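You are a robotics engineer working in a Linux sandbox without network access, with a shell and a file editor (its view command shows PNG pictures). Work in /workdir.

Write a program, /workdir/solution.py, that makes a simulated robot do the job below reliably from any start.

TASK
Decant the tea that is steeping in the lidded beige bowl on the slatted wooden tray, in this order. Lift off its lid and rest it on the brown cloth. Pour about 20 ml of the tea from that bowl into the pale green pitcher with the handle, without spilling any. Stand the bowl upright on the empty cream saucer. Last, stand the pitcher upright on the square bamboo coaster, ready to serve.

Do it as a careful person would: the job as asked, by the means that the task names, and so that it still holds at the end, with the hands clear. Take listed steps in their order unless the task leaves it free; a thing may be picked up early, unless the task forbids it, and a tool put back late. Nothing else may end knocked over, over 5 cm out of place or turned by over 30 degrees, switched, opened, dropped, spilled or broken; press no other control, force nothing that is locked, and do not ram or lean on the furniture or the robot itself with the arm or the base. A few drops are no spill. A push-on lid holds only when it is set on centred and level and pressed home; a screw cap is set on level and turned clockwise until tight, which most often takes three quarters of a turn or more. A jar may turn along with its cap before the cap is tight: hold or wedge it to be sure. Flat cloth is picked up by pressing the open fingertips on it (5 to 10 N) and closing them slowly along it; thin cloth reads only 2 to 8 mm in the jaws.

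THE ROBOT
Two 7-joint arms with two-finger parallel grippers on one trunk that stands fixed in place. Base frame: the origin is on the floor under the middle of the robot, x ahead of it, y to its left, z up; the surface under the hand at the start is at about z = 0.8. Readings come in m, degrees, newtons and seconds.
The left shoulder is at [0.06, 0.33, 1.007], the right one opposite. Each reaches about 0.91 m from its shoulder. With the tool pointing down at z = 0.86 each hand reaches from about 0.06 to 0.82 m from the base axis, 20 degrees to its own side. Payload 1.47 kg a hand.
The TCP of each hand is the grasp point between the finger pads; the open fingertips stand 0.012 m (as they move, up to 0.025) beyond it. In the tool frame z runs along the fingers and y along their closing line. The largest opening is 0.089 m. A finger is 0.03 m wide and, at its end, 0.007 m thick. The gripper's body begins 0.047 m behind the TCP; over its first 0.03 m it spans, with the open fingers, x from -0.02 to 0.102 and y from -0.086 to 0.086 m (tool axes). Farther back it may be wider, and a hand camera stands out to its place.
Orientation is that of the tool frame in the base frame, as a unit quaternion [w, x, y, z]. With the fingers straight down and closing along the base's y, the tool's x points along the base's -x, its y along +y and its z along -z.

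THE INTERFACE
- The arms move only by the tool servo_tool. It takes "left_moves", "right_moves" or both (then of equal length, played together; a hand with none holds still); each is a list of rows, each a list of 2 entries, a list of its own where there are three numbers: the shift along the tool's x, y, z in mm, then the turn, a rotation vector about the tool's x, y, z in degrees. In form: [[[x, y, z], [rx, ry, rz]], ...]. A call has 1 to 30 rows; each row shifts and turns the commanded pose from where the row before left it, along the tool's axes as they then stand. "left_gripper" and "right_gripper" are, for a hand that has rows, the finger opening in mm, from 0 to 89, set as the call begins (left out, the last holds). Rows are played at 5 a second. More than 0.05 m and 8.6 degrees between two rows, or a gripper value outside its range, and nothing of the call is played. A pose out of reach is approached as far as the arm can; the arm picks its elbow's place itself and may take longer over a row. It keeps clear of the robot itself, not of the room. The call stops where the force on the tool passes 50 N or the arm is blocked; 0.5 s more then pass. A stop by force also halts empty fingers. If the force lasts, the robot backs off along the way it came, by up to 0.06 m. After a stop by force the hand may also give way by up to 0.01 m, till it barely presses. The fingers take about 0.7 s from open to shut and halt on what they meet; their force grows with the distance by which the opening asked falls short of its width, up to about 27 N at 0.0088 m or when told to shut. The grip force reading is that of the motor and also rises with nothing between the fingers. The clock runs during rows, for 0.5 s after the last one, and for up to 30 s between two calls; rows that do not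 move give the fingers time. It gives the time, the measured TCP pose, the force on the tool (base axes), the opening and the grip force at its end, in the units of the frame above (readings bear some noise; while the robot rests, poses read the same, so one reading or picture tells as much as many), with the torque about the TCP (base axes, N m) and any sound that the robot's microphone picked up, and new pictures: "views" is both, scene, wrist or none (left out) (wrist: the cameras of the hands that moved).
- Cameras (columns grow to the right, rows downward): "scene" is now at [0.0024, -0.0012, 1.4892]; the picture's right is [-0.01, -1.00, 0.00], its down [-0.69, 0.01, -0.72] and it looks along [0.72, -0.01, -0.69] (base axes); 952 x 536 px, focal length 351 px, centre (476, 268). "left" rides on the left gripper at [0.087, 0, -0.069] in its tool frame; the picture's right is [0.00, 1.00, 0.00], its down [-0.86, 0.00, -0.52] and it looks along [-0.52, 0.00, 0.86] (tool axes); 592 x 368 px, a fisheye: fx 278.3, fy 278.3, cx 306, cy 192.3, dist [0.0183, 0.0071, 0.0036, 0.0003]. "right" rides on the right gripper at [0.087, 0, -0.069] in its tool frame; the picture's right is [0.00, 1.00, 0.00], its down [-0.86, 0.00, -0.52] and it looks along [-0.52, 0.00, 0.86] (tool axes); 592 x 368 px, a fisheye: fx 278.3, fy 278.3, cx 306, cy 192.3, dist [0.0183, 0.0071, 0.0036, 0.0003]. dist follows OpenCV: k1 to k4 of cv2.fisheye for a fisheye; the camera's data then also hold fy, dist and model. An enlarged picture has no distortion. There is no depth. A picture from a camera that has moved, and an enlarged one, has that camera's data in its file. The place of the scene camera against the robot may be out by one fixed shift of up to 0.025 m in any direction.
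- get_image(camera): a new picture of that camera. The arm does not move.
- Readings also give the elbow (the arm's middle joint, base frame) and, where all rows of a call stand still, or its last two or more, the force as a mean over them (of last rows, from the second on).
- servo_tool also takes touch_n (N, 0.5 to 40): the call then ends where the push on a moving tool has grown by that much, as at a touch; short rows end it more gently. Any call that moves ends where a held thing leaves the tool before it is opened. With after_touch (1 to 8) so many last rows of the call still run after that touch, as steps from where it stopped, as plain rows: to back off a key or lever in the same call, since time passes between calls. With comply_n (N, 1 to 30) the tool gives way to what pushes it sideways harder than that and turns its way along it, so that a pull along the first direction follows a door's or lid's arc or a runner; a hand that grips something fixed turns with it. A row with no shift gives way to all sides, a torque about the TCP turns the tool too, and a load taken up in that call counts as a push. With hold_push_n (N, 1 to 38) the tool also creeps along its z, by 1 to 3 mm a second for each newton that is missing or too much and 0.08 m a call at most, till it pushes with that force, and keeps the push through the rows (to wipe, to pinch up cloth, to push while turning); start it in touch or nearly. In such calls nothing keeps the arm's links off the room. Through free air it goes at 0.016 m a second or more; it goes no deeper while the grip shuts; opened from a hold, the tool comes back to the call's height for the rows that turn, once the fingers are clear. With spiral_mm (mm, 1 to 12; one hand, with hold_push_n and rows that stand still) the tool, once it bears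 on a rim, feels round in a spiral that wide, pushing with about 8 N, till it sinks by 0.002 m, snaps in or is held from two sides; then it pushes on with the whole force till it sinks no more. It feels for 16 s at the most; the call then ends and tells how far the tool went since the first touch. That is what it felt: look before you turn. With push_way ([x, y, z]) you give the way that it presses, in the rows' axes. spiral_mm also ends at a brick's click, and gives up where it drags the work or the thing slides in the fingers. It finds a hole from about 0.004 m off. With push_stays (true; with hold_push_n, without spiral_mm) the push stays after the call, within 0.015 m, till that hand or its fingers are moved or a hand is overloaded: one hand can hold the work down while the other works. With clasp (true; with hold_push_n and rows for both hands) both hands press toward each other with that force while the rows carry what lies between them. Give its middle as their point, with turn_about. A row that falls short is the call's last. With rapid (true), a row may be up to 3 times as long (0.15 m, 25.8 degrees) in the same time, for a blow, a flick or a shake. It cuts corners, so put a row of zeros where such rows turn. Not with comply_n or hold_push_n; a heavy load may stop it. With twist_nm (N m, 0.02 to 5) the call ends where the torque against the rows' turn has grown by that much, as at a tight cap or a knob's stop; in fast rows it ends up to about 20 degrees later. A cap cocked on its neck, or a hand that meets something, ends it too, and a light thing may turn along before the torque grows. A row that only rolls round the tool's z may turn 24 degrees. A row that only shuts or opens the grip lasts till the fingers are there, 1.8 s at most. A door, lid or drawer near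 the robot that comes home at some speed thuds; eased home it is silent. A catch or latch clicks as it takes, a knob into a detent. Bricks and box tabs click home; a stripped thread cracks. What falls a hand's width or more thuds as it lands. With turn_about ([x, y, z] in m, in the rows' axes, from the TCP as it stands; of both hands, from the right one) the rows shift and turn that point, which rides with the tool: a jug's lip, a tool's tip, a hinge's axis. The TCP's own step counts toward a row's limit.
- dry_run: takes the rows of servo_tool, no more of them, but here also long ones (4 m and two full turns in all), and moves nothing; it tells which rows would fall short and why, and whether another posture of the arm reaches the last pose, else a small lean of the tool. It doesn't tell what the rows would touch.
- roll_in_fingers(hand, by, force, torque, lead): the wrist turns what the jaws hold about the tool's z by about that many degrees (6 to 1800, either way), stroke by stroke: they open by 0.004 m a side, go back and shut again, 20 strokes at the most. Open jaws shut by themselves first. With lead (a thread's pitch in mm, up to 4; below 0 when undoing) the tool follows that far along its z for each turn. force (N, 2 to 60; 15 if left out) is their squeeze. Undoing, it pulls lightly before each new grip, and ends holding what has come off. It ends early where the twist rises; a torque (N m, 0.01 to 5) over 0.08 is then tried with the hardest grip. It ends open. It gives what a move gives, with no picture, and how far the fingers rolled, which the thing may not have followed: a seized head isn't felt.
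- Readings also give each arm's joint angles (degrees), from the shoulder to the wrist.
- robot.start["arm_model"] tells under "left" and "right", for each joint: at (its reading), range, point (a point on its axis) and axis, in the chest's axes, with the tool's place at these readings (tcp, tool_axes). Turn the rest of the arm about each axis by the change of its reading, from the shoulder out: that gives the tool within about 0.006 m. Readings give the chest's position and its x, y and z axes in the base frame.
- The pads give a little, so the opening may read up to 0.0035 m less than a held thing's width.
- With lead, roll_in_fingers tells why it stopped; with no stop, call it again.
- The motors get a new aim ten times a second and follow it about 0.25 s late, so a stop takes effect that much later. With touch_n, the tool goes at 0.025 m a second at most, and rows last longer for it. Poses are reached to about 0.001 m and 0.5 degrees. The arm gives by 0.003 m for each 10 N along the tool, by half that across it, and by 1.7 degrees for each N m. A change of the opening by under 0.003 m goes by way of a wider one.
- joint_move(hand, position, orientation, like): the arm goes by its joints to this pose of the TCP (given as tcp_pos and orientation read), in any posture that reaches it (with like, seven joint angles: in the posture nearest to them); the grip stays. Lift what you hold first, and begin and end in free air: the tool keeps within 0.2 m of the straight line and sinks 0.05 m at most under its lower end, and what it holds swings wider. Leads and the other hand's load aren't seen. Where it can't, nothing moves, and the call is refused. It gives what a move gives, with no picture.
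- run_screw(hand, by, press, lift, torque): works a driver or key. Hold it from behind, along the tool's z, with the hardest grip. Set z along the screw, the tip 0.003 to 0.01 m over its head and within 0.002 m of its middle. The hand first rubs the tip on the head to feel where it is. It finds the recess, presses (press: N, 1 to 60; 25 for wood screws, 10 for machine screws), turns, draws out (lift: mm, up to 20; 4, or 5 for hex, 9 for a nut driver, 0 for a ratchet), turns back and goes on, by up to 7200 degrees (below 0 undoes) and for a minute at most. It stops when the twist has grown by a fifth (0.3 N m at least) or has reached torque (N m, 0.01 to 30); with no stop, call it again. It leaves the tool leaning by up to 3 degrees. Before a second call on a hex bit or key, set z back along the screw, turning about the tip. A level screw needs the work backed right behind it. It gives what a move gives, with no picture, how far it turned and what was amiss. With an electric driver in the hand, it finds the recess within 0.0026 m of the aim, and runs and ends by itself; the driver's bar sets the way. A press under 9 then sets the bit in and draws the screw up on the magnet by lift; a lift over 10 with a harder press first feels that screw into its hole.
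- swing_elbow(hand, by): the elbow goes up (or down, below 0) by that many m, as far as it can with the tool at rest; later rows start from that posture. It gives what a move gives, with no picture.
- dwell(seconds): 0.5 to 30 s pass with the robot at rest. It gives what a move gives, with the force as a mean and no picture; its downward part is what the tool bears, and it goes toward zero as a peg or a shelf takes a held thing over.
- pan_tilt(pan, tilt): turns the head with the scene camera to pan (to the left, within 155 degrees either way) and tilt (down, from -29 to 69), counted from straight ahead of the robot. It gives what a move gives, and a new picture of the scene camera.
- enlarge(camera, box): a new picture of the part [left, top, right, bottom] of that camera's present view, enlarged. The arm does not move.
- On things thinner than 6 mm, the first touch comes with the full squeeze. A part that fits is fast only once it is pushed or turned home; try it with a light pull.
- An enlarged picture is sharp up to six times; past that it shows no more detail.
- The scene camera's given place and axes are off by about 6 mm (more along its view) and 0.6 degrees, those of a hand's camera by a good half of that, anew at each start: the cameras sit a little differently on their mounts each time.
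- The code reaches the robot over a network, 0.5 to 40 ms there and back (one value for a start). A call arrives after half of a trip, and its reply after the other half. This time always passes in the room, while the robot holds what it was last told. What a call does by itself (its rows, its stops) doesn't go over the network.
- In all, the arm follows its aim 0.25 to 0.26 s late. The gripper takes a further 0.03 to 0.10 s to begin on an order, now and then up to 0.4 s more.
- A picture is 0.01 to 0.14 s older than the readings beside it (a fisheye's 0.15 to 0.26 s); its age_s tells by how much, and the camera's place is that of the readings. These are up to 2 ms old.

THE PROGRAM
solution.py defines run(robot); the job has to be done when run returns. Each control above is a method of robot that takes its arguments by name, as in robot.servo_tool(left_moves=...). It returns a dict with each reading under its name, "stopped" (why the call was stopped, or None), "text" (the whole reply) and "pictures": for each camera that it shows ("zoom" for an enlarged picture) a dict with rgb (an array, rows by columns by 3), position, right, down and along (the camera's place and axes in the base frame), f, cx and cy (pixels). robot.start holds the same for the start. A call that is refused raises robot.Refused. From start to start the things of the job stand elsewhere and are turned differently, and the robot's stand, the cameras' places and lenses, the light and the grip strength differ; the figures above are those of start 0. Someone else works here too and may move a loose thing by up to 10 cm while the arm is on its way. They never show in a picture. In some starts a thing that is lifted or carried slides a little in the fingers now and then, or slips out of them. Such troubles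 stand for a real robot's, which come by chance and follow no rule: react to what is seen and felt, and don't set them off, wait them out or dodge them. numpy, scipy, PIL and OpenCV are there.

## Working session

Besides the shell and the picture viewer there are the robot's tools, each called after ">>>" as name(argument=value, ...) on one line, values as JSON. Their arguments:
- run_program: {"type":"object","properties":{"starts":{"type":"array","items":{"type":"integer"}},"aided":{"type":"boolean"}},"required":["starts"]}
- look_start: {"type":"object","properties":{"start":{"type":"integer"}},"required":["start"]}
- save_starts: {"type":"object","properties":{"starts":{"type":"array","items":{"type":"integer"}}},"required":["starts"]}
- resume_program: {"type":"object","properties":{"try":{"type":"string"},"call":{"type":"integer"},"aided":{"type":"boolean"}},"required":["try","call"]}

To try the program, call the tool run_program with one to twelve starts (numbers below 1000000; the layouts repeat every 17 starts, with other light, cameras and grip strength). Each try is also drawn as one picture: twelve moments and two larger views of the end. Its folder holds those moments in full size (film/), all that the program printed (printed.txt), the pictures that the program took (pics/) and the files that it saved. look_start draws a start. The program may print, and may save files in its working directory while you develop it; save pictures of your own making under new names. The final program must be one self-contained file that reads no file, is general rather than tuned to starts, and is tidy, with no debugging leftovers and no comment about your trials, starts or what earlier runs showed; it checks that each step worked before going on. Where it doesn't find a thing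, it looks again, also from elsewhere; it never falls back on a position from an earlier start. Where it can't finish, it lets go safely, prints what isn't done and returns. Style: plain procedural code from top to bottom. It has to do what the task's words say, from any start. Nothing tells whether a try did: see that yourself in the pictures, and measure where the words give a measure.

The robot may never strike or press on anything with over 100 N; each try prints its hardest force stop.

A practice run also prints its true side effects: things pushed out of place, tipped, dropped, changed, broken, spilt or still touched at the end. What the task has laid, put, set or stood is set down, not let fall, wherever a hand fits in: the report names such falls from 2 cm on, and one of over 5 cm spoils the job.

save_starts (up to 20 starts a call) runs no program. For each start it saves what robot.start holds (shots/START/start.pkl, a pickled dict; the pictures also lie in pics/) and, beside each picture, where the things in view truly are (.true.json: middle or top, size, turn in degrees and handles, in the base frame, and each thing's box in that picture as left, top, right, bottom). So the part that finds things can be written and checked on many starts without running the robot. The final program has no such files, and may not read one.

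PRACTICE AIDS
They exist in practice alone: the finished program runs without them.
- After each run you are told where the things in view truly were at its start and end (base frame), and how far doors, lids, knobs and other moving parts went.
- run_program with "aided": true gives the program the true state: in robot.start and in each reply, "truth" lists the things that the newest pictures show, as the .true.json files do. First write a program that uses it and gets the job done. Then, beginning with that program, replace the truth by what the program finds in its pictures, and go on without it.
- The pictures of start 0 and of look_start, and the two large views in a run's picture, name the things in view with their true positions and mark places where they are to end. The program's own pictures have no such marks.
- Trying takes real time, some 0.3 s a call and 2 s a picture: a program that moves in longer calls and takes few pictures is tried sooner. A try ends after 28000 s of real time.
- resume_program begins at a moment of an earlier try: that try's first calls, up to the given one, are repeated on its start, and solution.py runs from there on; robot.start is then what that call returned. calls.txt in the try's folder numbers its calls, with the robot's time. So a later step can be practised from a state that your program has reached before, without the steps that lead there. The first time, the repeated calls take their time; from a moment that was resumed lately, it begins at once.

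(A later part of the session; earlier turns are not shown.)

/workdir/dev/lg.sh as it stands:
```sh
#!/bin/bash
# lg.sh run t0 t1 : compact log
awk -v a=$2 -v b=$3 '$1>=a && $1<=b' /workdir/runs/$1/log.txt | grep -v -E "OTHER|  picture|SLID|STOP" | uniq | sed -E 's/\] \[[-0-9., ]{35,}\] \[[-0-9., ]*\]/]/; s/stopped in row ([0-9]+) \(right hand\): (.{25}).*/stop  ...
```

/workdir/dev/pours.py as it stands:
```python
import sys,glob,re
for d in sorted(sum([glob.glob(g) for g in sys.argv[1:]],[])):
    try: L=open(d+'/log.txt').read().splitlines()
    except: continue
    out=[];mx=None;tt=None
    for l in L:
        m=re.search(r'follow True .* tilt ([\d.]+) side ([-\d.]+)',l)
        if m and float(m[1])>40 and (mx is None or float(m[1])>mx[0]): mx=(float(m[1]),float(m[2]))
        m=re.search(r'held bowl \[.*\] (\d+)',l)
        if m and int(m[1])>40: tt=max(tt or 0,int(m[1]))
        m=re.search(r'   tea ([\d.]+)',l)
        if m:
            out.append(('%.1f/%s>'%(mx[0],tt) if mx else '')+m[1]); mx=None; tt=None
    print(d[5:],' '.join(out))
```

>>> run_program(starts=[46,55,56,61,62,67,68,210], aided=true)

```text
start 46: the program ran to its end; ended at 189 s after 104 calls; force stops 0; side effects: none; picture: runs/055_start46/film.png
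truly, at the start (base frame, m): gaiwan lid middle [0.674, -0.227, 0.909], turned -90.0 degrees; tea cloth middle [0.563, 0.232, 0.803]; gaiwan bowl middle [0.674, -0.227, 0.878], turned -90.0 degrees; tea pitcher middle [0.315, 0.162, 0.837], turned -42.0 degrees; gaiwan saucer middle [0.756, -0.203, 0.857], turned -90.0 degrees; bamboo coaster middle [0.441, -0.324, 0.804], turned 161.0 degrees; tea cup middle [0.61, -0.055, 0.866], turned -90.0 degrees; green leaf middle [0.681, -0.023, 0.851], turned -90.0 degrees; first tassel lock tip middle [0.535, -0.211, 0.841], turned to 1.1 degrees (shut -80.0, open 80.0); tea cup middle [0.635, -0.162, 0.866], turned -90.0 degrees; green leaf middle [0.711, -0.014, 0.851], turned -90.0 degrees; second tassel lock tip middle [0.537, -0.219, 0.843], turned to 0.1 degrees (shut -80.0, open 80.0); third tassel lock tip middle [0.536, -0.226, 0.842], turned to 0.1 degrees (shut -80.0, open 80.0); first tassel lock middle [0.569, -0.223, 0.857], turned to -0.1 degrees (shut -80.0, open 80.0); tea leaf dish middle [0.707, -0.08, 0.864], turned -90.0 degrees; second tassel lock middle [0.569, -0.228, 0.858], turned to -0.1 degrees (shut -80.0, open 80.0)
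truly, at the end (base frame, m): gaiwan lid middle [0.56, 0.232, 0.816], turned -55.0 degrees; tea cloth middle [0.564, 0.232, 0.803]; gaiwan bowl middle [0.758, -0.201, 0.882], turned -101.0 degrees; tea pitcher middle [0.441, -0.339, 0.841], turned -85.0 degrees; gaiwan saucer middle [0.756, -0.203, 0.857], turned -90.0 degrees; bamboo coaster middle [0.441, -0.324, 0.804], turned 161.0 degrees; fifth tassel lock middle [0.568, -0.241, 0.857], turned to -0.5 degrees (shut -80.0, open 80.0); fourth tassel lock middle [0.568, -0.237, 0.858], turned to -0.6 degrees (shut -80.0, open 80.0); third tassel lock middle [0.568, -0.232, 0.858], turned to -0.5 degrees (shut -80.0, open 80.0); second tassel lock middle [0.569, -0.228, 0.858], turned to -0.5 degrees (shut -80.0, open 80.0); first tassel lock middle [0.569, -0.223, 0.857], turned to -0.5 degrees (shut -80.0, open 80.0); tassel middle [0.595, -0.239, 0.858], turned to 0.3 degrees (shut -70.0, open 70.0); fifth tassel lock tip middle [0.538, -0.241, 0.841], turned to -0.0 degrees (shut -80.0, open 80.0); tea scale tare button middle [0.502, 0.465, 0.819], slid to -0.0 (shut 0.0, open 0.002); fourth tassel lock tip middle [0.538, -0.234, 0.842], turned to -0.0 degrees (shut -80.0, open 80.0); third tassel lock tip middle [0.536, -0.226, 0.842], turned to 0.2 degrees (shut -80.0, open 80.0)
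truly, parts that move: first tassel lock tip turns from -80 (shut) to 80 (open) degrees: 1.1 at the start, 1.1 to 1.3 on the way, 1.3 at the end; second tassel lock tip turns from -80 (shut) to 80 (open) degrees: 0.1 at the start, 0.1 to 0.2 on the way, 0.2 at the end; third tassel lock tip turns from -80 (shut) to 80 (open) degrees: 0.1 at the start, 0.1 to 0.2 on the way, 0.2 at the end; first tassel lock turns from -80 (shut) to 80 (open) degrees: -0.1 at the start, -0.5 to -0.1 on the way, -0.5 at the end; second tassel lock turns from -80 (shut) to 80 (open) degrees: -0.1 at the start, -0.5 to -0.1 on the way, -0.5 at the end; tea scale tare button slides from 0 (shut) to 2 (open) mm: -0 at the start, -0 to -0 on the way, -0 at the end; fifth tassel lock turns from -80 (shut) to 80 (open) degrees: -0.1 at the start, -0.5 to -0.1 on the way, -0.5 at the end; fourth tassel lock turns from -80 (shut) to 80 (open) degrees: -0.1 at the start, -0.6 to -0.1 on the way, -0.6 at the end
39 SLID lid [-15.0, 0.0, 26.0] [-18.0, -1.0, 25.0] 4
114 Poured 20 ml.
189 The tea is decanted and ready to serve.

start 55: the program ran to its end; ended at 190 s after 106 calls; force stops 0; side effects: none; picture: runs/055_start55/film.png
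truly, at the start (base frame, m): gaiwan lid middle [0.674, -0.227, 0.909], turned -90.0 degrees; tea cloth middle [0.563, 0.232, 0.803]; gaiwan bowl middle [0.674, -0.227, 0.878], turned -90.0 degrees; tea pitcher middle [0.291, 0.133, 0.837], turned -107.0 degrees; gaiwan saucer middle [0.756, -0.203, 0.857], turned -90.0 degrees; bamboo coaster middle [0.426, -0.178, 0.804], turned 30.0 degrees; yellow paper sheet middle [0.585, -0.57, 0.8]; burgundy satin cord middle [0.592, -0.578, 0.802]
truly, at the end (base frame, m): gaiwan lid middle [0.561, 0.234, 0.816], turned -54.0 degrees; tea cloth middle [0.563, 0.232, 0.803]; gaiwan bowl middle [0.756, -0.201, 0.882], turned -102.0 degrees; tea pitcher middle [0.431, -0.191, 0.841], turned -70.0 degrees; gaiwan saucer middle [0.755, -0.202, 0.857], turned -90.0 degrees; bamboo coaster middle [0.426, -0.178, 0.804], turned 30.0 degrees; fifth tassel lock middle [0.568, -0.241, 0.857], turned to -0.3 degrees (shut -80.0, open 80.0); fourth tassel lock middle [0.568, -0.237, 0.858], turned to -0.4 degrees (shut -80.0, open 80.0); third tassel lock middle [0.568, -0.232, 0.858], turned to -0.4 degrees (shut -80.0, open 80.0); second tassel lock middle [0.569, -0.228, 0.858], turned to -0.4 degrees (shut -80.0, open 80.0); tassel middle [0.595, -0.239, 0.858], turned to 0.2 degrees (shut -70.0, open 70.0); first tassel lock middle [0.569, -0.223, 0.857], turned to -0.3 degrees (shut -80.0, open 80.0); fifth tassel lock tip middle [0.538, -0.241, 0.841], turned to -0.0 degrees (shut -80.0, open 80.0); fourth tassel lock tip middle [0.538, -0.234, 0.842], turned to -0.0 degrees (shut -80.0, open 80.0); tea scale tare button middle [0.502, 0.465, 0.819], slid to -0.0 (shut 0.0, open 0.002); third tassel lock tip middle [0.536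, -0.226, 0.842], turned to 0.2 degrees (shut -80.0, open 80.0)
truly, parts that move: tea scale tare button slides from 0 (shut) to 2 (open) mm: -0 at the start, -0 to -0 on the way, -0 at the end; fifth tassel lock turns from -80 (shut) to 80 (open) degrees: -0.1 at the start, -0.3 to -0.1 on the way, -0.3 at the end; fourth tassel lock turns from -80 (shut) to 80 (open) degrees: -0.1 at the start, -0.4 to -0.1 on the way, -0.4 at the end; third tassel lock turns from -80 (shut) to 80 (open) degrees: -0.1 at the start, -0.4 to -0.1 on the way, -0.4 at the end; second tassel lock turns from -80 (shut) to 80 (open) degrees: -0.1 at the start, -0.4 to -0.1 on the way, -0.4 at the end; first tassel lock turns from -80 (shut) to 80 (open) degrees: -0.1 at the start, -0.3 to -0.1 on the way, -0.3 at the end; tassel turns from -70 (shut) to 70 (open) degrees: 0 at the start, 0 to 0.2 on the way, 0.2 at the end; fifth tassel lock tip turns from -80 (shut) to 80 (open) degrees: 0 at the start, 0 to 0 on the way, -0 at the end
118 Poured 20 ml.
190 The tea is decanted and ready to serve.

start 56: the program ran to its end; ended at 181 s after 104 calls; force stops 0; side effects: none; picture: runs/055_start56/film.png
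truly, at the start (base frame, m): gaiwan lid middle [0.674, -0.176, 0.909], turned -90.0 degrees; tea cloth middle [0.563, 0.282, 0.803]; gaiwan bowl middle [0.674, -0.176, 0.878], turned -90.0 degrees; tea pitcher middle [0.458, -0.267, 0.837], turned 177.0 degrees; gaiwan saucer middle [0.756, -0.152, 0.857], turned -90.0 degrees; bamboo coaster middle [0.273, -0.329, 0.804], turned -156.0 degrees; tea cup middle [0.61, -0.005, 0.866], turned -90.0 degrees; first tassel lock tip middle [0.535, -0.161, 0.841], turned to 1.1 degrees (shut -80.0, open 80.0); second tassel lock tip middle [0.537, -0.169, 0.843], turned to 0.1 degrees (shut -80.0, open 80.0); third tassel lock tip middle [0.536, -0.176, 0.842], turned to 0.1 degrees (shut -80.0, open 80.0); tea cup middle [0.635, -0.111, 0.866], turned -90.0 degrees; first tassel lock middle [0.569, -0.173, 0.857], turned to -0.1 degrees (shut -80.0, open 80.0); second tassel lock middle [0.569, -0.177, 0.858], turned to -0.1 degrees (shut -80.0, open 80.0); green leaf middle [0.681, 0.027, 0.851], turned -90.0 degrees; third tassel lock middle [0.568, -0.182, 0.858], turned to -0.1 degrees (shut -80.0, open 80.0); fourth tassel lock tip middle [0.539, -0.183, 0.842], turned to 0.0 degrees (shut -80.0, open 80.0)
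truly, at the end (base frame, m): gaiwan lid middle [0.562, 0.284, 0.816], turned -53.0 degrees; tea cloth middle [0.563, 0.282, 0.803]; gaiwan bowl middle [0.757, -0.154, 0.882], turned -98.0 degrees; tea pitcher middle [0.271, -0.329, 0.842], turned 111.0 degrees; gaiwan saucer middle [0.756, -0.153, 0.857], turned -90.0 degrees; bamboo coaster middle [0.273, -0.329, 0.804], turned -156.0 degrees; fifth tassel lock middle [0.568, -0.191, 0.857], turned to -0.5 degrees (shut -80.0, open 80.0); fourth tassel lock middle [0.568, -0.187, 0.858], turned to -0.5 degrees (shut -80.0, open 80.0); third tassel lock middle [0.568, -0.182, 0.858], turned to -0.5 degrees (shut -80.0, open 80.0); tea scale tare button middle [0.502, 0.515, 0.819], slid to -0.0 (shut 0.0, open 0.002); second tassel lock middle [0.569, -0.177, 0.858], turned to -0.5 degrees (shut -80.0, open 80.0); tassel middle [0.595, -0.189, 0.858], turned to 0.3 degrees (shut -70.0, open 70.0); first tassel lock middle [0.569, -0.173, 0.857], turned to -0.5 degrees (shut -80.0, open 80.0); fifth tassel lock tip middle [0.538, -0.191, 0.841], turned to -0.0 degrees (shut -80.0, open 80.0); fourth tassel lock tip middle [0.538, -0.183, 0.842], turned to -0.1 degrees (shut -80.0, open 80.0); tea spoon middle [0.56, 0.43, 0.807], turned -4.0 degrees
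truly, parts that move: first tassel lock tip turns from -80 (shut) to 80 (open) degrees: 1.1 at the start, 1.1 to 1.4 on the way, 1.4 at the end; second tassel lock tip turns from -80 (shut) to 80 (open) degrees: 0.1 at the start, 0.1 to 0.2 on the way, 0.2 at the end; third tassel lock tip turns from -80 (shut) to 80 (open) degrees: 0.1 at the start, 0.1 to 0.3 on the way, 0.3 at the end; first tassel lock turns from -80 (shut) to 80 (open) degrees: -0.1 at the start, -0.5 to -0.1 on the way, -0.5 at the end; second tassel lock turns from -80 (shut) to 80 (open) degrees: -0.1 at the start, -0.5 to -0.1 on the way, -0.5 at the end; third tassel lock turns from -80 (shut) to 80 (open) degrees: -0.1 at the start, -0.5 to -0.1 on the way, -0.5 at the end; fourth tassel lock tip turns from -80 (shut) to 80 (open) degrees: 0 at the start, -0.1 to 0 on the way, -0.1 at the end; tea scale tare button slides from 0 (shut) to 2 (open) mm: -0 at the start, -0 to -0 on the way, -0 at the end
114 Poured 21 ml.
161 SLID pitcher [-9.0, 0.0, 10.0] [2.0, 3.0, 14.0] 0
181 The tea is decanted and ready to serve.

start 61: the program ran to its end; ended at 186 s after 104 calls; force stops 0; side effects: none; picture: runs/055_start61/film.png
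truly, at the start (base frame, m): gaiwan lid middle [0.674, -0.227, 0.909], turned -90.0 degrees; tea cloth middle [0.563, 0.232, 0.803]; gaiwan bowl middle [0.674, -0.227, 0.878], turned -90.0 degrees; tea pitcher middle [0.392, 0.028, 0.837], turned -98.0 degrees; gaiwan saucer middle [0.756, -0.203, 0.857], turned -90.0 degrees; bamboo coaster middle [0.472, -0.278, 0.804], turned 43.0 degrees; third tassel lock tip middle [0.536, -0.226, 0.842], turned to 0.1 degrees (shut -80.0, open 80.0); fourth tassel lock tip middle [0.538, -0.234, 0.842], turned to 0.0 degrees (shut -80.0, open 80.0); fifth tassel lock tip middle [0.538, -0.241, 0.84], turned to 0.0 degrees (shut -80.0, open 80.0); second tassel lock tip middle [0.537, -0.219, 0.843], turned to 0.1 degrees (shut -80.0, open 80.0); fourth tassel lock middle [0.568, -0.237, 0.858], turned to -0.1 degrees (shut -80.0, open 80.0); first tassel lock tip middle [0.535, -0.211, 0.841], turned to 1.1 degrees (shut -80.0, open 80.0); third tassel lock middle [0.568, -0.232, 0.858], turned to -0.1 degrees (shut -80.0, open 80.0); fifth tassel lock middle [0.568, -0.241, 0.857], turned to -0.1 degrees (shut -80.0, open 80.0); second tassel lock middle [0.569, -0.228, 0.858], turned to -0.1 degrees (shut -80.0, open 80.0); first tassel lock middle [0.569, -0.223, 0.857], turned to -0.1 degrees (shut -80.0, open 80.0)
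truly, at the end (base frame, m): gaiwan lid middle [0.563, 0.234, 0.816], turned -52.0 degrees; tea cloth middle [0.563, 0.232, 0.803]; gaiwan bowl middle [0.754, -0.204, 0.882], turned -100.0 degrees; tea pitcher middle [0.474, -0.293, 0.841], turned -85.0 degrees; gaiwan saucer middle [0.756, -0.203, 0.857], turned -90.0 degrees; bamboo coaster middle [0.472, -0.278, 0.804], turned 43.0 degrees; fifth tassel lock middle [0.568, -0.241, 0.857], turned to -0.3 degrees (shut -80.0, open 80.0); fourth tassel lock middle [0.568, -0.237, 0.858], turned to -0.3 degrees (shut -80.0, open 80.0); third tassel lock middle [0.568, -0.232, 0.858], turned to -0.3 degrees (shut -80.0, open 80.0); second tassel lock middle [0.569, -0.228, 0.858], turned to -0.3 degrees (shut -80.0, open 80.0); tassel middle [0.595, -0.239, 0.858], turned to 0.2 degrees (shut -70.0, open 70.0); first tassel lock middle [0.569, -0.223, 0.857], turned to -0.3 degrees (shut -80.0, open 80.0); fifth tassel lock tip middle [0.538, -0.241, 0.841], turned to -0.0 degrees (shut -80.0, open 80.0); fourth tassel lock tip middle [0.538, -0.234, 0.842], turned to -0.1 degrees (shut -80.0, open 80.0); tea scale tare button middle [0.502, 0.465, 0.819], slid to -0.0 (shut 0.0, open 0.002); third tassel lock tip middle [0.536, -0.226, 0.842], turned to 0.2 degrees (shut -80.0, open 80.0)
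truly, parts that move: third tassel lock tip turns from -80 (shut) to 80 (open) degrees: 0.1 at the start, 0.1 to 0.2 on the way, 0.2 at the end; fourth tassel lock tip turns from -80 (shut) to 80 (open) degrees: 0 at the start, -0.1 to 0 on the way, -0.1 at the end; fifth tassel lock tip turns from -80 (shut) to 80 (open) degrees: 0 at the start, 0 to 0 on the way, -0 at the end; second tassel lock tip turns from -80 (shut) to 80 (open) degrees: 0.1 at the start, 0.1 to 0.2 on the way, 0.2 at the end; fourth tassel lock turns from -80 (shut) to 80 (open) degrees: -0.1 at the start, -0.3 to -0.1 on the way, -0.3 at the end; first tassel lock tip turns from -80 (shut) to 80 (open) degrees: 1.1 at the start, 1.1 to 1.4 on the way, 1.4 at the end; third tassel lock turns from -80 (shut) to 80 (open) degrees: -0.1 at the start, -0.3 to -0.1 on the way, -0.3 at the end; fifth tassel lock turns from -80 (shut) to 80 (open) degrees: -0.1 at the start, -0.3 to -0.1 on the way, -0.3 at the end
114 Poured 20 ml.
186 The tea is decanted and ready to serve.

start 62: the program ran to its end; ended at 184 s after 104 calls; force stops 0; side effects: none; picture: runs/055_start62/film.png
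truly, at the start (base frame, m): gaiwan lid middle [0.674, -0.177, 0.909], turned -90.0 degrees; tea cloth middle [0.563, 0.282, 0.803]; gaiwan bowl middle [0.674, -0.177, 0.878], turned -90.0 degrees; tea pitcher middle [0.444, -0.098, 0.837], turned 175.0 degrees; gaiwan saucer middle [0.756, -0.153, 0.857], turned -90.0 degrees; bamboo coaster middle [0.326, -0.238, 0.804], turned 73.0 degrees; fifth tassel lock tip middle [0.538, -0.191, 0.84], turned to 0.0 degrees (shut -80.0, open 80.0); fourth tassel lock tip middle [0.538, -0.184, 0.842], turned to 0.0 degrees (shut -80.0, open 80.0); third tassel lock tip middle [0.536, -0.176, 0.842], turned to 0.1 degrees (shut -80.0, open 80.0); fifth tassel lock middle [0.568, -0.191, 0.857], turned to -0.1 degrees (shut -80.0, open 80.0); fourth tassel lock middle [0.568, -0.187, 0.858], turned to -0.1 degrees (shut -80.0, open 80.0); second tassel lock tip middle [0.537, -0.169, 0.843], turned to 0.1 degrees (shut -80.0, open 80.0); third tassel lock middle [0.568, -0.182, 0.858], turned to -0.1 degrees (shut -80.0, open 80.0); first tassel lock tip middle [0.535, -0.161, 0.841], turned to 1.1 degrees (shut -80.0, open 80.0); first tassel lock middle [0.569, -0.173, 0.857], turned to -0.1 degrees (shut -80.0, open 80.0); tassel middle [0.595, -0.189, 0.858], turned to 0.0 degrees (shut -70.0, open 70.0)
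truly, at the end (base frame, m): gaiwan lid middle [0.563, 0.286, 0.816], turned -53.0 degrees; tea cloth middle [0.563, 0.282, 0.803]; gaiwan bowl middle [0.757, -0.153, 0.882], turned -98.0 degrees; tea pitcher middle [0.321, -0.225, 0.841], turned 115.0 degrees; gaiwan saucer middle [0.755, -0.153, 0.857], turned -90.0 degrees; bamboo coaster middle [0.326, -0.238, 0.804], turned 73.0 degrees; fifth tassel lock middle [0.568, -0.191, 0.857], turned to -0.3 degrees (shut -80.0, open 80.0); fourth tassel lock middle [0.568, -0.187, 0.858], turned to -0.3 degrees (shut -80.0, open 80.0); tea scale tare button middle [0.502, 0.515, 0.819], slid to -0.0 (shut 0.0, open 0.002); third tassel lock middle [0.568, -0.182, 0.858], turned to -0.3 degrees (shut -80.0, open 80.0); second tassel lock middle [0.569, -0.178, 0.858], turned to -0.3 degrees (shut -80.0, open 80.0); tassel middle [0.595, -0.189, 0.858], turned to 0.2 degrees (shut -70.0, open 70.0); first tassel lock middle [0.569, -0.173, 0.857], turned to -0.3 degrees (shut -80.0, open 80.0); fifth tassel lock tip middle [0.538, -0.191, 0.841], turned to -0.0 degrees (shut -80.0, open 80.0); tea spoon middle [0.56, 0.43, 0.807], turned -4.0 degrees; fourth tassel lock tip middle [0.538, -0.184, 0.842], turned to -0.0 degrees (shut -80.0, open 80.0)
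truly, parts that move: fifth tassel lock tip turns from -80 (shut) to 80 (open) degrees: 0 at the start, 0 to 0 on the way, -0 at the end; fourth tassel lock tip turns from -80 (shut) to 80 (open) degrees: 0 at the start, 0 to 0 on the way, -0 at the end; third tassel lock tip turns from -80 (shut) to 80 (open) degrees: 0.1 at the start, 0.1 to 0.2 on the way, 0.2 at the end; fifth tassel lock turns from -80 (shut) to 80 (open) degrees: -0.1 at the start, -0.3 to -0.1 on the way, -0.3 at the end; fourth tassel lock turns from -80 (shut) to 80 (open) degrees: -0.1 at the start, -0.3 to -0.1 on the way, -0.3 at the end; second tassel lock tip turns from -80 (shut) to 80 (open) degrees: 0.1 at the start, 0.1 to 0.2 on the way, 0.2 at the end; third tassel lock turns from -80 (shut) to 80 (open) degrees: -0.1 at the start, -0.3 to -0.1 on the way, -0.3 at the end; first tassel lock tip turns from -80 (shut) to 80 (open) degrees: 1.1 at the start, 1.1 to 1.4 on the way, 1.4 at the end
114 Poured 18 ml.
184 The tea is decanted and ready to serve.

start 67: the program ran to its end; ended at 189 s after 104 calls; force stops 0; side effects: none; picture: runs/055_start67/film.png
truly, at the start (base frame, m): gaiwan lid middle [0.674, -0.177, 0.909], turned -90.0 degrees; tea cloth middle [0.563, 0.282, 0.803]; gaiwan bowl middle [0.674, -0.177, 0.878], turned -90.0 degrees; tea pitcher middle [0.356, 0.202, 0.837], turned -109.0 degrees; gaiwan saucer middle [0.756, -0.153, 0.857], turned -90.0 degrees; bamboo coaster middle [0.298, -0.08, 0.804], turned 23.0 degrees; filigree pendant middle [0.542, -0.526, 0.801], turned -52.0 degrees; yellow paper sheet middle [0.585, -0.52, 0.8]; burgundy satin cord middle [0.592, -0.528, 0.802]; tea cup middle [0.61, -0.005,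 0.866], turned -90.0 degrees; tea drawer middle [0.418, 0.3, 0.694], slid to 0.0 (shut 0.0, open 0.32); knotting board middle [0.6, -0.795, 0.811], turned -90.0 degrees
truly, at the end (base frame, m): gaiwan lid middle [0.564, 0.284, 0.816], turned -53.0 degrees; tea cloth middle [0.563, 0.282, 0.803]; gaiwan bowl middle [0.756, -0.152, 0.882], turned -97.0 degrees; tea pitcher middle [0.308, -0.09, 0.841], turned -40.0 degrees; gaiwan saucer middle [0.756, -0.153, 0.857], turned -90.0 degrees; bamboo coaster middle [0.298, -0.08, 0.804], turned 23.0 degrees; fifth tassel lock middle [0.568, -0.191, 0.857], turned to -0.3 degrees (shut -80.0, open 80.0); fourth tassel lock middle [0.568, -0.187, 0.858], turned to -0.4 degrees (shut -80.0, open 80.0); third tassel lock middle [0.568, -0.182, 0.858], turned to -0.3 degrees (shut -80.0, open 80.0); tea scale tare button middle [0.502, 0.515, 0.819], slid to -0.0 (shut 0.0, open 0.002); second tassel lock middle [0.569, -0.178, 0.858], turned to -0.3 degrees (shut -80.0, open 80.0); tassel middle [0.595, -0.189, 0.858], turned to 0.2 degrees (shut -70.0, open 70.0); first tassel lock middle [0.569, -0.173, 0.857], turned to -0.3 degrees (shut -80.0, open 80.0); fifth tassel lock tip middle [0.538, -0.191, 0.841], turned to -0.0 degrees (shut -80.0, open 80.0); fourth tassel lock tip middle [0.538, -0.184, 0.842], turned to -0.0 degrees (shut -80.0, open 80.0); tea spoon middle [0.56, 0.43, 0.807], turned -4.0 degrees
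truly, parts that move: tea drawer slides from 0 (shut) to 320 (open) mm: 0 at the start, 0 to 0 on the way, 0 at the end; tea scale tare button slides from 0 (shut) to 2 (open) mm: -0 at the start, -0 to -0 on the way, -0 at the end; fifth tassel lock turns from -80 (shut) to 80 (open) degrees: -0.1 at the start, -0.3 to -0.1 on the way, -0.3 at the end; fourth tassel lock turns from -80 (shut) to 80 (open) degrees: -0.1 at the start, -0.4 to -0.1 on the way, -0.4 at the end; third tassel lock turns from -80 (shut) to 80 (open) degrees: -0.1 at the start, -0.3 to -0.1 on the way, -0.3 at the end; second tassel lock turns from -80 (shut) to 80 (open) degrees: -0.1 at the start, -0.3 to -0.1 on the way, -0.3 at the end; tassel turns from -70 (shut) to 70 (open) degrees: 0 at the start, 0 to 0.2 on the way, 0.2 at the end; first tassel lock turns from -80 (shut) to 80 (open) degrees: -0.1 at the start, -0.3 to -0.1 on the way, -0.3 at the end
117 Poured 22 ml.
171 SLID pitcher [-14.0, 0.0, -1.0] [-14.0, 2.0, 1.0] 2
189 The tea is decanted and ready to serve.

start 68: the program ran to its end; ended at 189 s after 104 calls; force stops 0; side effects: none; picture: runs/055_start68/film.png
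truly, at the start (base frame, m): gaiwan lid middle [0.674, -0.177, 0.909], turned -90.0 degrees; tea cloth middle [0.563, 0.282, 0.803]; gaiwan bowl middle [0.674, -0.177, 0.878], turned -90.0 degrees; tea pitcher middle [0.37, -0.004, 0.837], turned 112.0 degrees; gaiwan saucer middle [0.756, -0.153, 0.857], turned -90.0 degrees; bamboo coaster middle [0.407, -0.232, 0.804], turned 33.0 degrees; tea cup middle [0.61, -0.005, 0.866], turned -90.0 degrees; third tassel lock tip middle [0.536, -0.176, 0.842], turned to 0.1 degrees (shut -80.0, open 80.0); second tassel lock tip middle [0.537, -0.169, 0.843], turned to 0.1 degrees (shut -80.0, open 80.0); first tassel lock tip middle [0.535, -0.161, 0.841], turned to 1.1 degrees (shut -80.0, open 80.0); fourth tassel lock tip middle [0.538, -0.184, 0.842], turned to 0.0 degrees (shut -80.0, open 80.0); fifth tassel lock tip middle [0.538, -0.191, 0.84], turned to 0.0 degrees (shut -80.0, open 80.0); third tassel lock middle [0.568, -0.182, 0.858], turned to -0.1 degrees (shut -80.0, open 80.0); second tassel lock middle [0.569, -0.178, 0.858], turned to -0.1 degrees (shut -80.0, open 80.0); fifth tassel lock middle [0.568, -0.191, 0.857], turned to -0.1 degrees (shut -80.0, open 80.0); first tassel lock middle [0.569, -0.173, 0.857], turned to -0.1 degrees (shut -80.0, open 80.0)
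truly, at the end (base frame, m): gaiwan lid middle [0.564, 0.284, 0.816], turned -53.0 degrees; tea cloth middle [0.563, 0.282, 0.803]; gaiwan bowl middle [0.755, -0.15, 0.882], turned -97.0 degrees; tea pitcher middle [0.403, -0.216, 0.841], turned 103.0 degrees; gaiwan saucer middle [0.755, -0.152, 0.857], turned -90.0 degrees; bamboo coaster middle [0.407, -0.232, 0.804], turned 33.0 degrees; fifth tassel lock middle [0.568, -0.191, 0.857], turned to -0.2 degrees (shut -80.0, open 80.0); fourth tassel lock middle [0.568, -0.187, 0.858], turned to -0.2 degrees (shut -80.0, open 80.0); third tassel lock middle [0.568, -0.182, 0.858], turned to -0.2 degrees (shut -80.0, open 80.0); tea scale tare button middle [0.502, 0.515, 0.819], slid to -0.0 (shut 0.0, open 0.002); second tassel lock middle [0.569, -0.178, 0.858], turned to -0.2 degrees (shut -80.0, open 80.0); tassel middle [0.595, -0.189, 0.858], turned to 0.1 degrees (shut -70.0, open 70.0); first tassel lock middle [0.569, -0.173, 0.857], turned to -0.2 degrees (shut -80.0, open 80.0); fifth tassel lock tip middle [0.538, -0.191, 0.84], turned to -0.0 degrees (shut -80.0, open 80.0); fourth tassel lock tip middle [0.538, -0.184, 0.842], turned to -0.0 degrees (shut -80.0, open 80.0); tea spoon middle [0.56, 0.43, 0.807], turned -4.0 degrees
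truly, parts that move: third tassel lock tip turns from -80 (shut) to 80 (open) degrees: 0.1 at the start, 0.1 to 0.2 on the way, 0.2 at the end; second tassel lock tip turns from -80 (shut) to 80 (open) degrees: 0.1 at the start, 0.1 to 0.2 on the way, 0.2 at the end; first tassel lock tip turns from -80 (shut) to 80 (open) degrees: 1.1 at the start, 1.1 to 1.2 on the way, 1.2 at the end; fourth tassel lock tip turns from -80 (shut) to 80 (open) degrees: 0 at the start, 0 to 0 on the way, -0 at the end; fifth tassel lock tip turns from -80 (shut) to 80 (open) degrees: 0 at the start, 0 to 0 on the way, -0 at the end; third tassel lock turns from -80 (shut) to 80 (open) degrees: -0.1 at the start, -0.2 to -0.1 on the way, -0.2 at the end; second tassel lock turns from -80 (shut) to 80 (open) degrees: -0.1 at the start, -0.2 to -0.1 on the way, -0.2 at the end; fifth tassel lock turns from -80 (shut) to 80 (open) degrees: -0.1 at the start, -0.2 to -0.1 on the way, -0.2 at the end
117 Poured 20 ml.
189 The tea is decanted and ready to serve.

start 210: the program ran to its end; ended at 243 s after 199 calls; force stops 0; side effects: gaiwan tipped; spilled 2 ml, and the words allow no drop; gaiwan was dropped, not set down; picture: runs/055_start210/film.png
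truly, at the start (base frame, m): gaiwan lid middle [0.674, -0.077, 0.909], turned -90.0 degrees; tea cloth middle [0.563, 0.382, 0.803]; gaiwan bowl middle [0.674, -0.077, 0.878], turned -90.0 degrees; tea pitcher middle [0.267, -0.052, 0.837], turned -176.0 degrees; gaiwan saucer middle [0.78, -0.053, 0.857], turned -6.0 degrees; bamboo coaster middle [0.272, -0.198, 0.804], turned -58.0 degrees; tea cup middle [0.61, 0.095, 0.866], turned -90.0 degrees; fifth tassel lock tip middle [0.538, -0.091, 0.84], turned to 0.0 degrees (shut -80.0, open 80.0); third tassel lock tip middle [0.536, -0.076, 0.842], turned to 0.1 degrees (shut -80.0, open 80.0); fourth tassel lock tip middle [0.539, -0.084, 0.842], turned to 0.0 degrees (shut -80.0, open 80.0); fifth tassel lock middle [0.568, -0.091, 0.857], turned to -0.1 degrees (shut -80.0, open 80.0); third tassel lock middle [0.568, -0.082, 0.858], turned to -0.1 degrees (shut -80.0, open 80.0); second tassel lock tip middle [0.537, -0.069, 0.843], turned to 0.1 degrees (shut -80.0, open 80.0); second tassel lock middle [0.569, -0.078, 0.858], turned to -0.1 degrees (shut -80.0, open 80.0); first tassel lock tip middle [0.535, -0.061, 0.841], turned to 1.1 degrees (shut -80.0, open 80.0); first tassel lock middle [0.569, -0.073, 0.857], turned to -0.1 degrees (shut -80.0, open 80.0)
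truly, at the end (base frame, m): gaiwan lid middle [0.562, 0.382, 0.816], turned -82.0 degrees; tea cloth middle [0.563, 0.382, 0.803]; gaiwan bowl middle [0.628, -0.093, 0.88], turned -90.0 degrees; tea pitcher middle [0.267, -0.052, 0.837], turned -176.0 degrees; gaiwan saucer middle [0.78, -0.053, 0.857], turned -6.0 degrees; bamboo coaster middle [0.272, -0.198, 0.804], turned -58.0 degrees; yellow paper sheet middle [0.585, -0.42, 0.8]; burgundy satin cord middle [0.592, -0.428, 0.802]
truly, parts that move: fifth tassel lock tip turns from -80 (shut) to 80 (open) degrees: 0 at the start, 0 to 0 on the way, -0 at the end; third tassel lock tip turns from -80 (shut) to 80 (open) degrees: 0.1 at the start, 0.1 to 0.2 on the way, 0.2 at the end; fourth tassel lock tip turns from -80 (shut) to 80 (open) degrees: 0 at the start, -1 to 0 on the way, -1 at the end; fifth tassel lock turns from -80 (shut) to 80 (open) degrees: -0.1 at the start, -0.1 to 13.4 on the way, 13.4 at the end; third tassel lock turns from -80 (shut) to 80 (open) degrees: -0.1 at the start, -0.2 to 13.5 on the way, 13.5 at the end; second tassel lock tip turns from -80 (shut) to 80 (open) degrees: 0.1 at the start, 0.1 to 0.2 on the way, 0.2 at the end; second tassel lock turns from -80 (shut) to 80 (open) degrees: -0.1 at the start, -0.2 to 14.5 on the way, 14.5 at the end; first tassel lock tip turns from -80 (shut) to 80 (open) degrees: 1.1 at the start, 1.1 to 1.2 on the way, 1.2 at the end
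133 Poured 20 ml.
138 SLID bowl [7.0, 0.0, 7.0] [-1.0, 0.0, 7.0] 7
140 SLID bowl [-1.0, 0.0, 7.0] [-93.0, -9.0, 7.0] 56
142 SLID bowl [-93.0, -9.0, 7.0] [-89.0, 29.0, 7.0] 56
145 SLID bowl [-89.0, 29.0, 7.0] [-88.0, -131.0, -67.0] 56
148 SLID bowl [-88.0, -131.0, -67.0] [-55.0, -131.0, -66.0] 56
152 stand_bowl: the bowl is not in the fingers
176 stand_bowl: can't get a steady view of the bowl
192 stand_bowl: can't get a steady view of the bowl
208 stand_bowl: can't get a steady view of the bowl
224 stand_bowl: can't get a steady view of the bowl
240 stand_bowl: can't get a steady view of the bowl
243 Not done: bowl on the saucer, pitcher on the coaster.
```

```bash
cd /workdir; python dev/pours.py 'runs/055*'; dev/lg.sh 055_start210 76 153; ls runs/055_start210/*.pkl | tr '\n' ' '
```

```text
055_start210 35.25 53.2/53>14.75
055_start46 35.25 53.0/53>15.5
055_start55 35.0 53.2/53>15.5
055_start56 35.5 52.7/53>14.75
055_start61 35.0 53.4/54>15.25
055_start62 34.5 53.4/53>16.5
055_start67 34.5 53.5/53>12.75
055_start68 34.5 53.7/53>14.25

76.0 rest_lid/park/travel l [470.3, 379.8, 1220.5] 0.0454 0.1  
76.0 ===== pour_tea
77.6 pour_tea/lift_bowl/go_over/travel r [638.3, -90.4, 1050.6] 0.0888 0.1  
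79.2 pour_tea/lift_bowl/go_over/sight r [637.2, -92.7, 1050.6] 0.0888 0.0  
79.2    find bowl [674.5, -76.3, 905.5] score 0.97 err [0.5, 0.7]
79.2    find cup [634.2, -11.2, 882] score 0.77 err None
79.2    find cup None score 0.45 err None
79.2    find saucer [780, -52.1, 861] score 1.00 err [0, 0.9]
82.9 pour_tea/lift_bowl r [656.8, -155.9, 968.2] 0.0888 0.1  
84.8 pour_tea/lift_bowl/sight r [657.6, -154.7, 905.5] 0.0888 0.0  
84.8    find bowl [674.2, -76.4, 905.5] score 0.94 err [0.2, 0.6]
90.0 pour_tea/lift_bowl/take r [672, -88.2, 873.4] 0.0888 0.2  
91.3 pour_tea/lift_bowl/take/set_fingers r [672, -88.3, 873.4] 0.0718 1.5  
94.3 pour_tea/lift_bowl r [672.4, -89.4, 917.9] 0.0718 4.6   | [7, 0, 7] 1 -89.0
94.3    follow True [-19.4, 0.1, 14.8] tilt 0.4 side -0.3 fwd -13.9 err [0.4, 1, 0.5]
96.7 pour_tea/lift_bowl r [671.5, -88.6, 958.5] 0.0718 5.2   | [8, 0, 8] 7 -89.0
101.4 pour_tea r [243.9, -138.8, 958.1] 0.0718 5.1   | [7, 0, 8] 7 -40.0
103.5 pour_tea/measure_tea/measure_tea r [242.1, -140, 963.7] 0.0718 4.6   | [7, 0, 7] 0 -40.0
104.8 pour_tea/measure_tea/measure_tea/rest r [242.1, -140, 963.6] 0.0718 4.8   | [7, 0, 7] 0 -40.0
104.8    follow True [-19.7, 0.6, 14.4] tilt 0.8 side -0.8 fwd -14.4 err [0, 0.3, 0]
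104.8    tea 35.25
107.3 pour_tea/sight r [232.9, -142.3, 930.3] 0.0718 4.9   | [7, -1, 7] 26 -48.0
107.3    follow True [-19.7, 0.6, 14.4] tilt 25.9 side -0.8 fwd -14.4 err [0.8, 0.4, -0.3]
107.3    find pitcher [281.7, -48.2, 873] score 0.89 err [1.3, 2.9]
109.3 pour_tea/sight r [231.5, -85.7, 923.6] 0.0718 4.8   | [8, 0, 7] 32 -49.0
109.3    follow True [-19.7, 0.6, 14.4] tilt 32.1 side -0.8 fwd -14.4 err [-0.1, 0.3, -0.4]
109.3    find pitcher [282.1, -48.8, 873] score 0.92 err [1.6, 2.2]
112.1 pour_tea/tip_bowl r [231, -87.1, 916.7] 0.0718 4.4   | [7, 0, 7] 38 -51.0
112.1    follow True [-19.7, 0.6, 14.4] tilt 38.0 side -0.8 fwd -14.4 err [-0.1, 0.2, 0.3]
115.2 pour_tea/tip_bowl r [230.8, -83.9, 925.8] 0.0718 5.0   | [8, 0, 8] 47 -54.0
115.2    follow True [-19.7, 0.6, 14.4] tilt 46.2 side -0.8 fwd -14.4 err [0.4, -0.2, -0.5]
117.4 pour_tea/tip_bowl r [231.5, -83.6, 929.3] 0.0718 4.4   | [7, 0, 7] 50 -55.0
117.4    follow True [-19.7, 0.6, 14.4] tilt 49.9 side -0.8 fwd -14.4 err [0.3, 0.3, -0.4]
119.6 pour_tea/tip_bowl r [232.5, -82.5, 932.2] 0.0718 4.4   | [7, 0, 8] 53 -56.0
122.5 pour_tea/tip_bowl/rest r [232.5, -82.4, 932.2] 0.0718 4.5   | [7, 0, 8] 53 -56.0
122.5    follow True [-19.7, 0.6, 14.4] tilt 53.2 side -0.8 fwd -14.4 err [0.6, -0.5, 0.3]
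125.5 pour_tea/tip_bowl r [231.9, -86.3, 922.4] 0.0718 4.7   | [7, 0, 8] 32 -48.0
126.6 pour_tea/tip_bowl/rest r [232, -86.3, 922.4] 0.0718 4.7   | [7, 0, 8] 32 -48.0
129.5 pour_tea r [238.9, -136.2, 960] 0.0718 4.7   | [7, 0, 8] 6 -39.0
131.7 pour_tea/measure_tea/measure_tea r [239.2, -136.2, 964.9] 0.0718 5.0   | [7, 0, 7] 0 -40.0
133.0 pour_tea/measure_tea/measure_tea/rest r [239.3, -136.2, 964.9] 0.0718 4.3   | [7, 0, 7] 0 -40.0
133.0    follow True [-19.7, 0.7, 14.9] tilt 0.3 side -0.9 fwd -14.3 err [-0.2, 0.6, 0.1]
133.0    tea 14.75
133.0 Poured 20 ml.
133.0 ===== stand_bowl
138.2 stand_bowl r [638.8, -89.5, 973.2] 0.0772 19.1   | [-1, 0, 7] 7 -99.0
139.6 stand_bowl/check_load r [639.1, -89.6, 973.3] 0.0772 0.0   | [-93, -9, 7] 56 -90.0
142.2 stand_bowl/sight r [649.4, -94.6, 971.5] 0.0772 0.1   | [-89, 29, 7] 56 -90.0
142.2    follow False [-19.7, 0.7, 14.9] tilt 29.9 side -0.9 fwd -14.3 err [28, 5.4, 96.6]
142.2    find saucer [781.7, -52, 861] score 0.98 err [1.7, 1]
145.0 stand_bowl/set_down/lower_bowl r [777.7, -62.5, 958.1] 0.0772 0.0   | [-88, -131, -67] 56 -90.0
147.5 stand_bowl/set_down/lower_bowl r [778.9, -57.7, 903] 0.0772 0.0   | [-55, -131, -66] 56 -90.0
147.5    follow False [-19.7, 0.7, 14.9] tilt 9.3 side -0.9 fwd -14.3 err [154.5, 44.9, 26.6]
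148.9 stand_bowl/set_down/lower_bowl/watch_bowl/rest r [778.9, -57.7, 903.1] 0.0772 0.0   | [-55, -131, -66] 56 -90.0
148.9    follow False [-19.7, 0.7, 14.9] tilt 9.2 side -0.9 fwd -14.3 err [154.5, 44.9, 26.8]
150.3 stand_bowl/set_down/lower_bowl/watch_bowl/rest r [778.9, -57.6, 903.2] 0.0772 0.1   | [-55, -131, -66] 56 -90.0
150.3    follow False [-19.7, 0.7, 14.9] tilt 9.2 side -0.9 fwd -14.3 err [154.5, 45, 26.9]
151.7 stand_bowl/set_down/lower_bowl/watch_bowl/rest r [778.9, -57.7, 903.1] 0.0772 0.1   | [-55, -131, -66] 56 -90.0
151.7 stand_bowl: the bowl is not in the fingers
151.7 ===== let_go
153.0 let_go/draw_back/set_fingers r [779, -57.5, 904.1] 0.0888 0.0  
153.0      now at bowl [0.628, -0.093, 0.88] 56

runs/055_start210/01_look_round.pkl runs/055_start210/02_look_round.pkl runs/055_start210/03_look_round.pkl runs/055_start210/04_look_round.pkl runs/055_start210/05_look_round.pkl runs/055_start210/06_look_round.pkl runs/055_start210/07_look_round.pkl runs/055_start210/08_rest_lid.pkl runs/055_start210/09_rest_lid.pkl runs/055_start210/10_rest_lid.pkl runs/055_start210/11_rest_lid.pkl runs/055_start210/12_rest_lid.pkl runs/055_start210/13_rest_lid.pkl runs/055_start210/14_rest_lid.pkl runs/055_start210/15_pour_tea.pkl runs/055_start210/16_pour_tea.pkl runs/055_start210/17_pour_tea.pkl runs/055_start210/18_pour_tea.pkl runs/055_start210/19_pour_tea.pkl runs/055_start210/20_pour_tea.pkl runs/055_start210/21_pour_tea.pkl runs/055_start210/22_pour_tea.pkl runs/055_start210/23_pour_tea.pkl runs/055_start210/24_pour_tea.pkl runs/055_start210/25_pour_tea.pkl runs/055_start210/26_stand_bowl.pkl runs/055_start210/27_stand_bowl.pkl runs/055_start210/28_stand_bowl.pkl runs/055_start210/29_stand_bowl.pkl runs/055_start210/30_stand_bowl.pkl runs/055_start210/31_stand_bowl.pkl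 runs/055_start210/32_stand_bowl.pkl runs/055_start210/33_stand_bowl.pkl runs/055_start210/34_stand_bowl.pkl runs/055_start210/35_stand_bowl.pkl runs/055_start210/36_stand_bowl.pkl runs/055_start210/37_stand_bowl.pkl runs/055_start210/38_stand_bowl.pkl runs/055_start210/39_stand_bowl.pkl runs/055_start210/40_stand_bowl.pkl runs/055_start210/41_stand_bowl.pkl runs/055_start210/42_stand_bowl.pkl runs/055_start210/43_stand_bowl.pkl runs/055_start210/44_stand_bowl.pkl runs/055_start210/45_stand_bowl.pkl runs/055_start210/46_stand_bowl.pkl runs/055_start210/47_stand_bowl.pkl runs/055_start210/48_stand_bowl.pkl runs/055_start210/49_stand_bowl.pkl runs/055_start210/50_stand_bowl.pkl runs/055_start210/51_stand_bowl.pkl runs/055_start210/52_stand_bowl.pkl runs/055_start210/53_stand_bowl.pkl runs/055_start210/54_stand_bowl.pkl runs/055_start210/55_stand_bowl.pkl runs/055_start210/56_stand_bowl.pkl runs/055_start210/57_stand_bowl.pkl runs/055_start210/58_stand_bowl.pkl runs/055_start210/59_stand_bowl.pkl runs/055_start210/60_stand_bowl.pkl runs/055_start210/61_stand_bowl.pkl runs/055_start210/62_stand_bowl.pkl runs/055_start210/63_stand_bowl.pkl runs/055_start210/64_stand_bowl.pkl runs/055_start210/65_stand_bowl.pkl runs/055_start210/66_stand_bowl.pkl runs/055_start210/67_stand_bowl.pkl runs/055_start210/68_stand_bowl.pkl runs/055_start210/69_stand_bowl.pkl runs/055_start210/70_stand_bowl.pkl runs/055_start210/71_stand_bowl.pkl runs/055_start210/72_stand_bowl.pkl runs/055_start210/73_stand_bowl.pkl runs/055_start210/74_stand_bowl.pkl runs/055_start210/75_stand_bowl.pkl runs/055_start210/76_stand_bowl.pkl runs/055_start210/77_stand_bowl.pkl runs/055_start210/78_stand_bowl.pkl runs/055_start210/79_stand_bowl.pkl runs/055_start210/80_stand_bowl.pkl runs/055_start210/81_stand_bowl.pkl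 runs/055_start210/82_stand_bowl.pkl runs/055_start210/83_stand_bowl.pkl runs/055_start210/84_stand_bowl.pkl runs/055_start210/85_stand_bowl.pkl runs/055_start210/86_stand_bowl.pkl runs/055_start210/87_stand_bowl.pkl runs/055_start210/88_stand_bowl.pkl runs/055_start210/89_stand_bowl.pkl 
```

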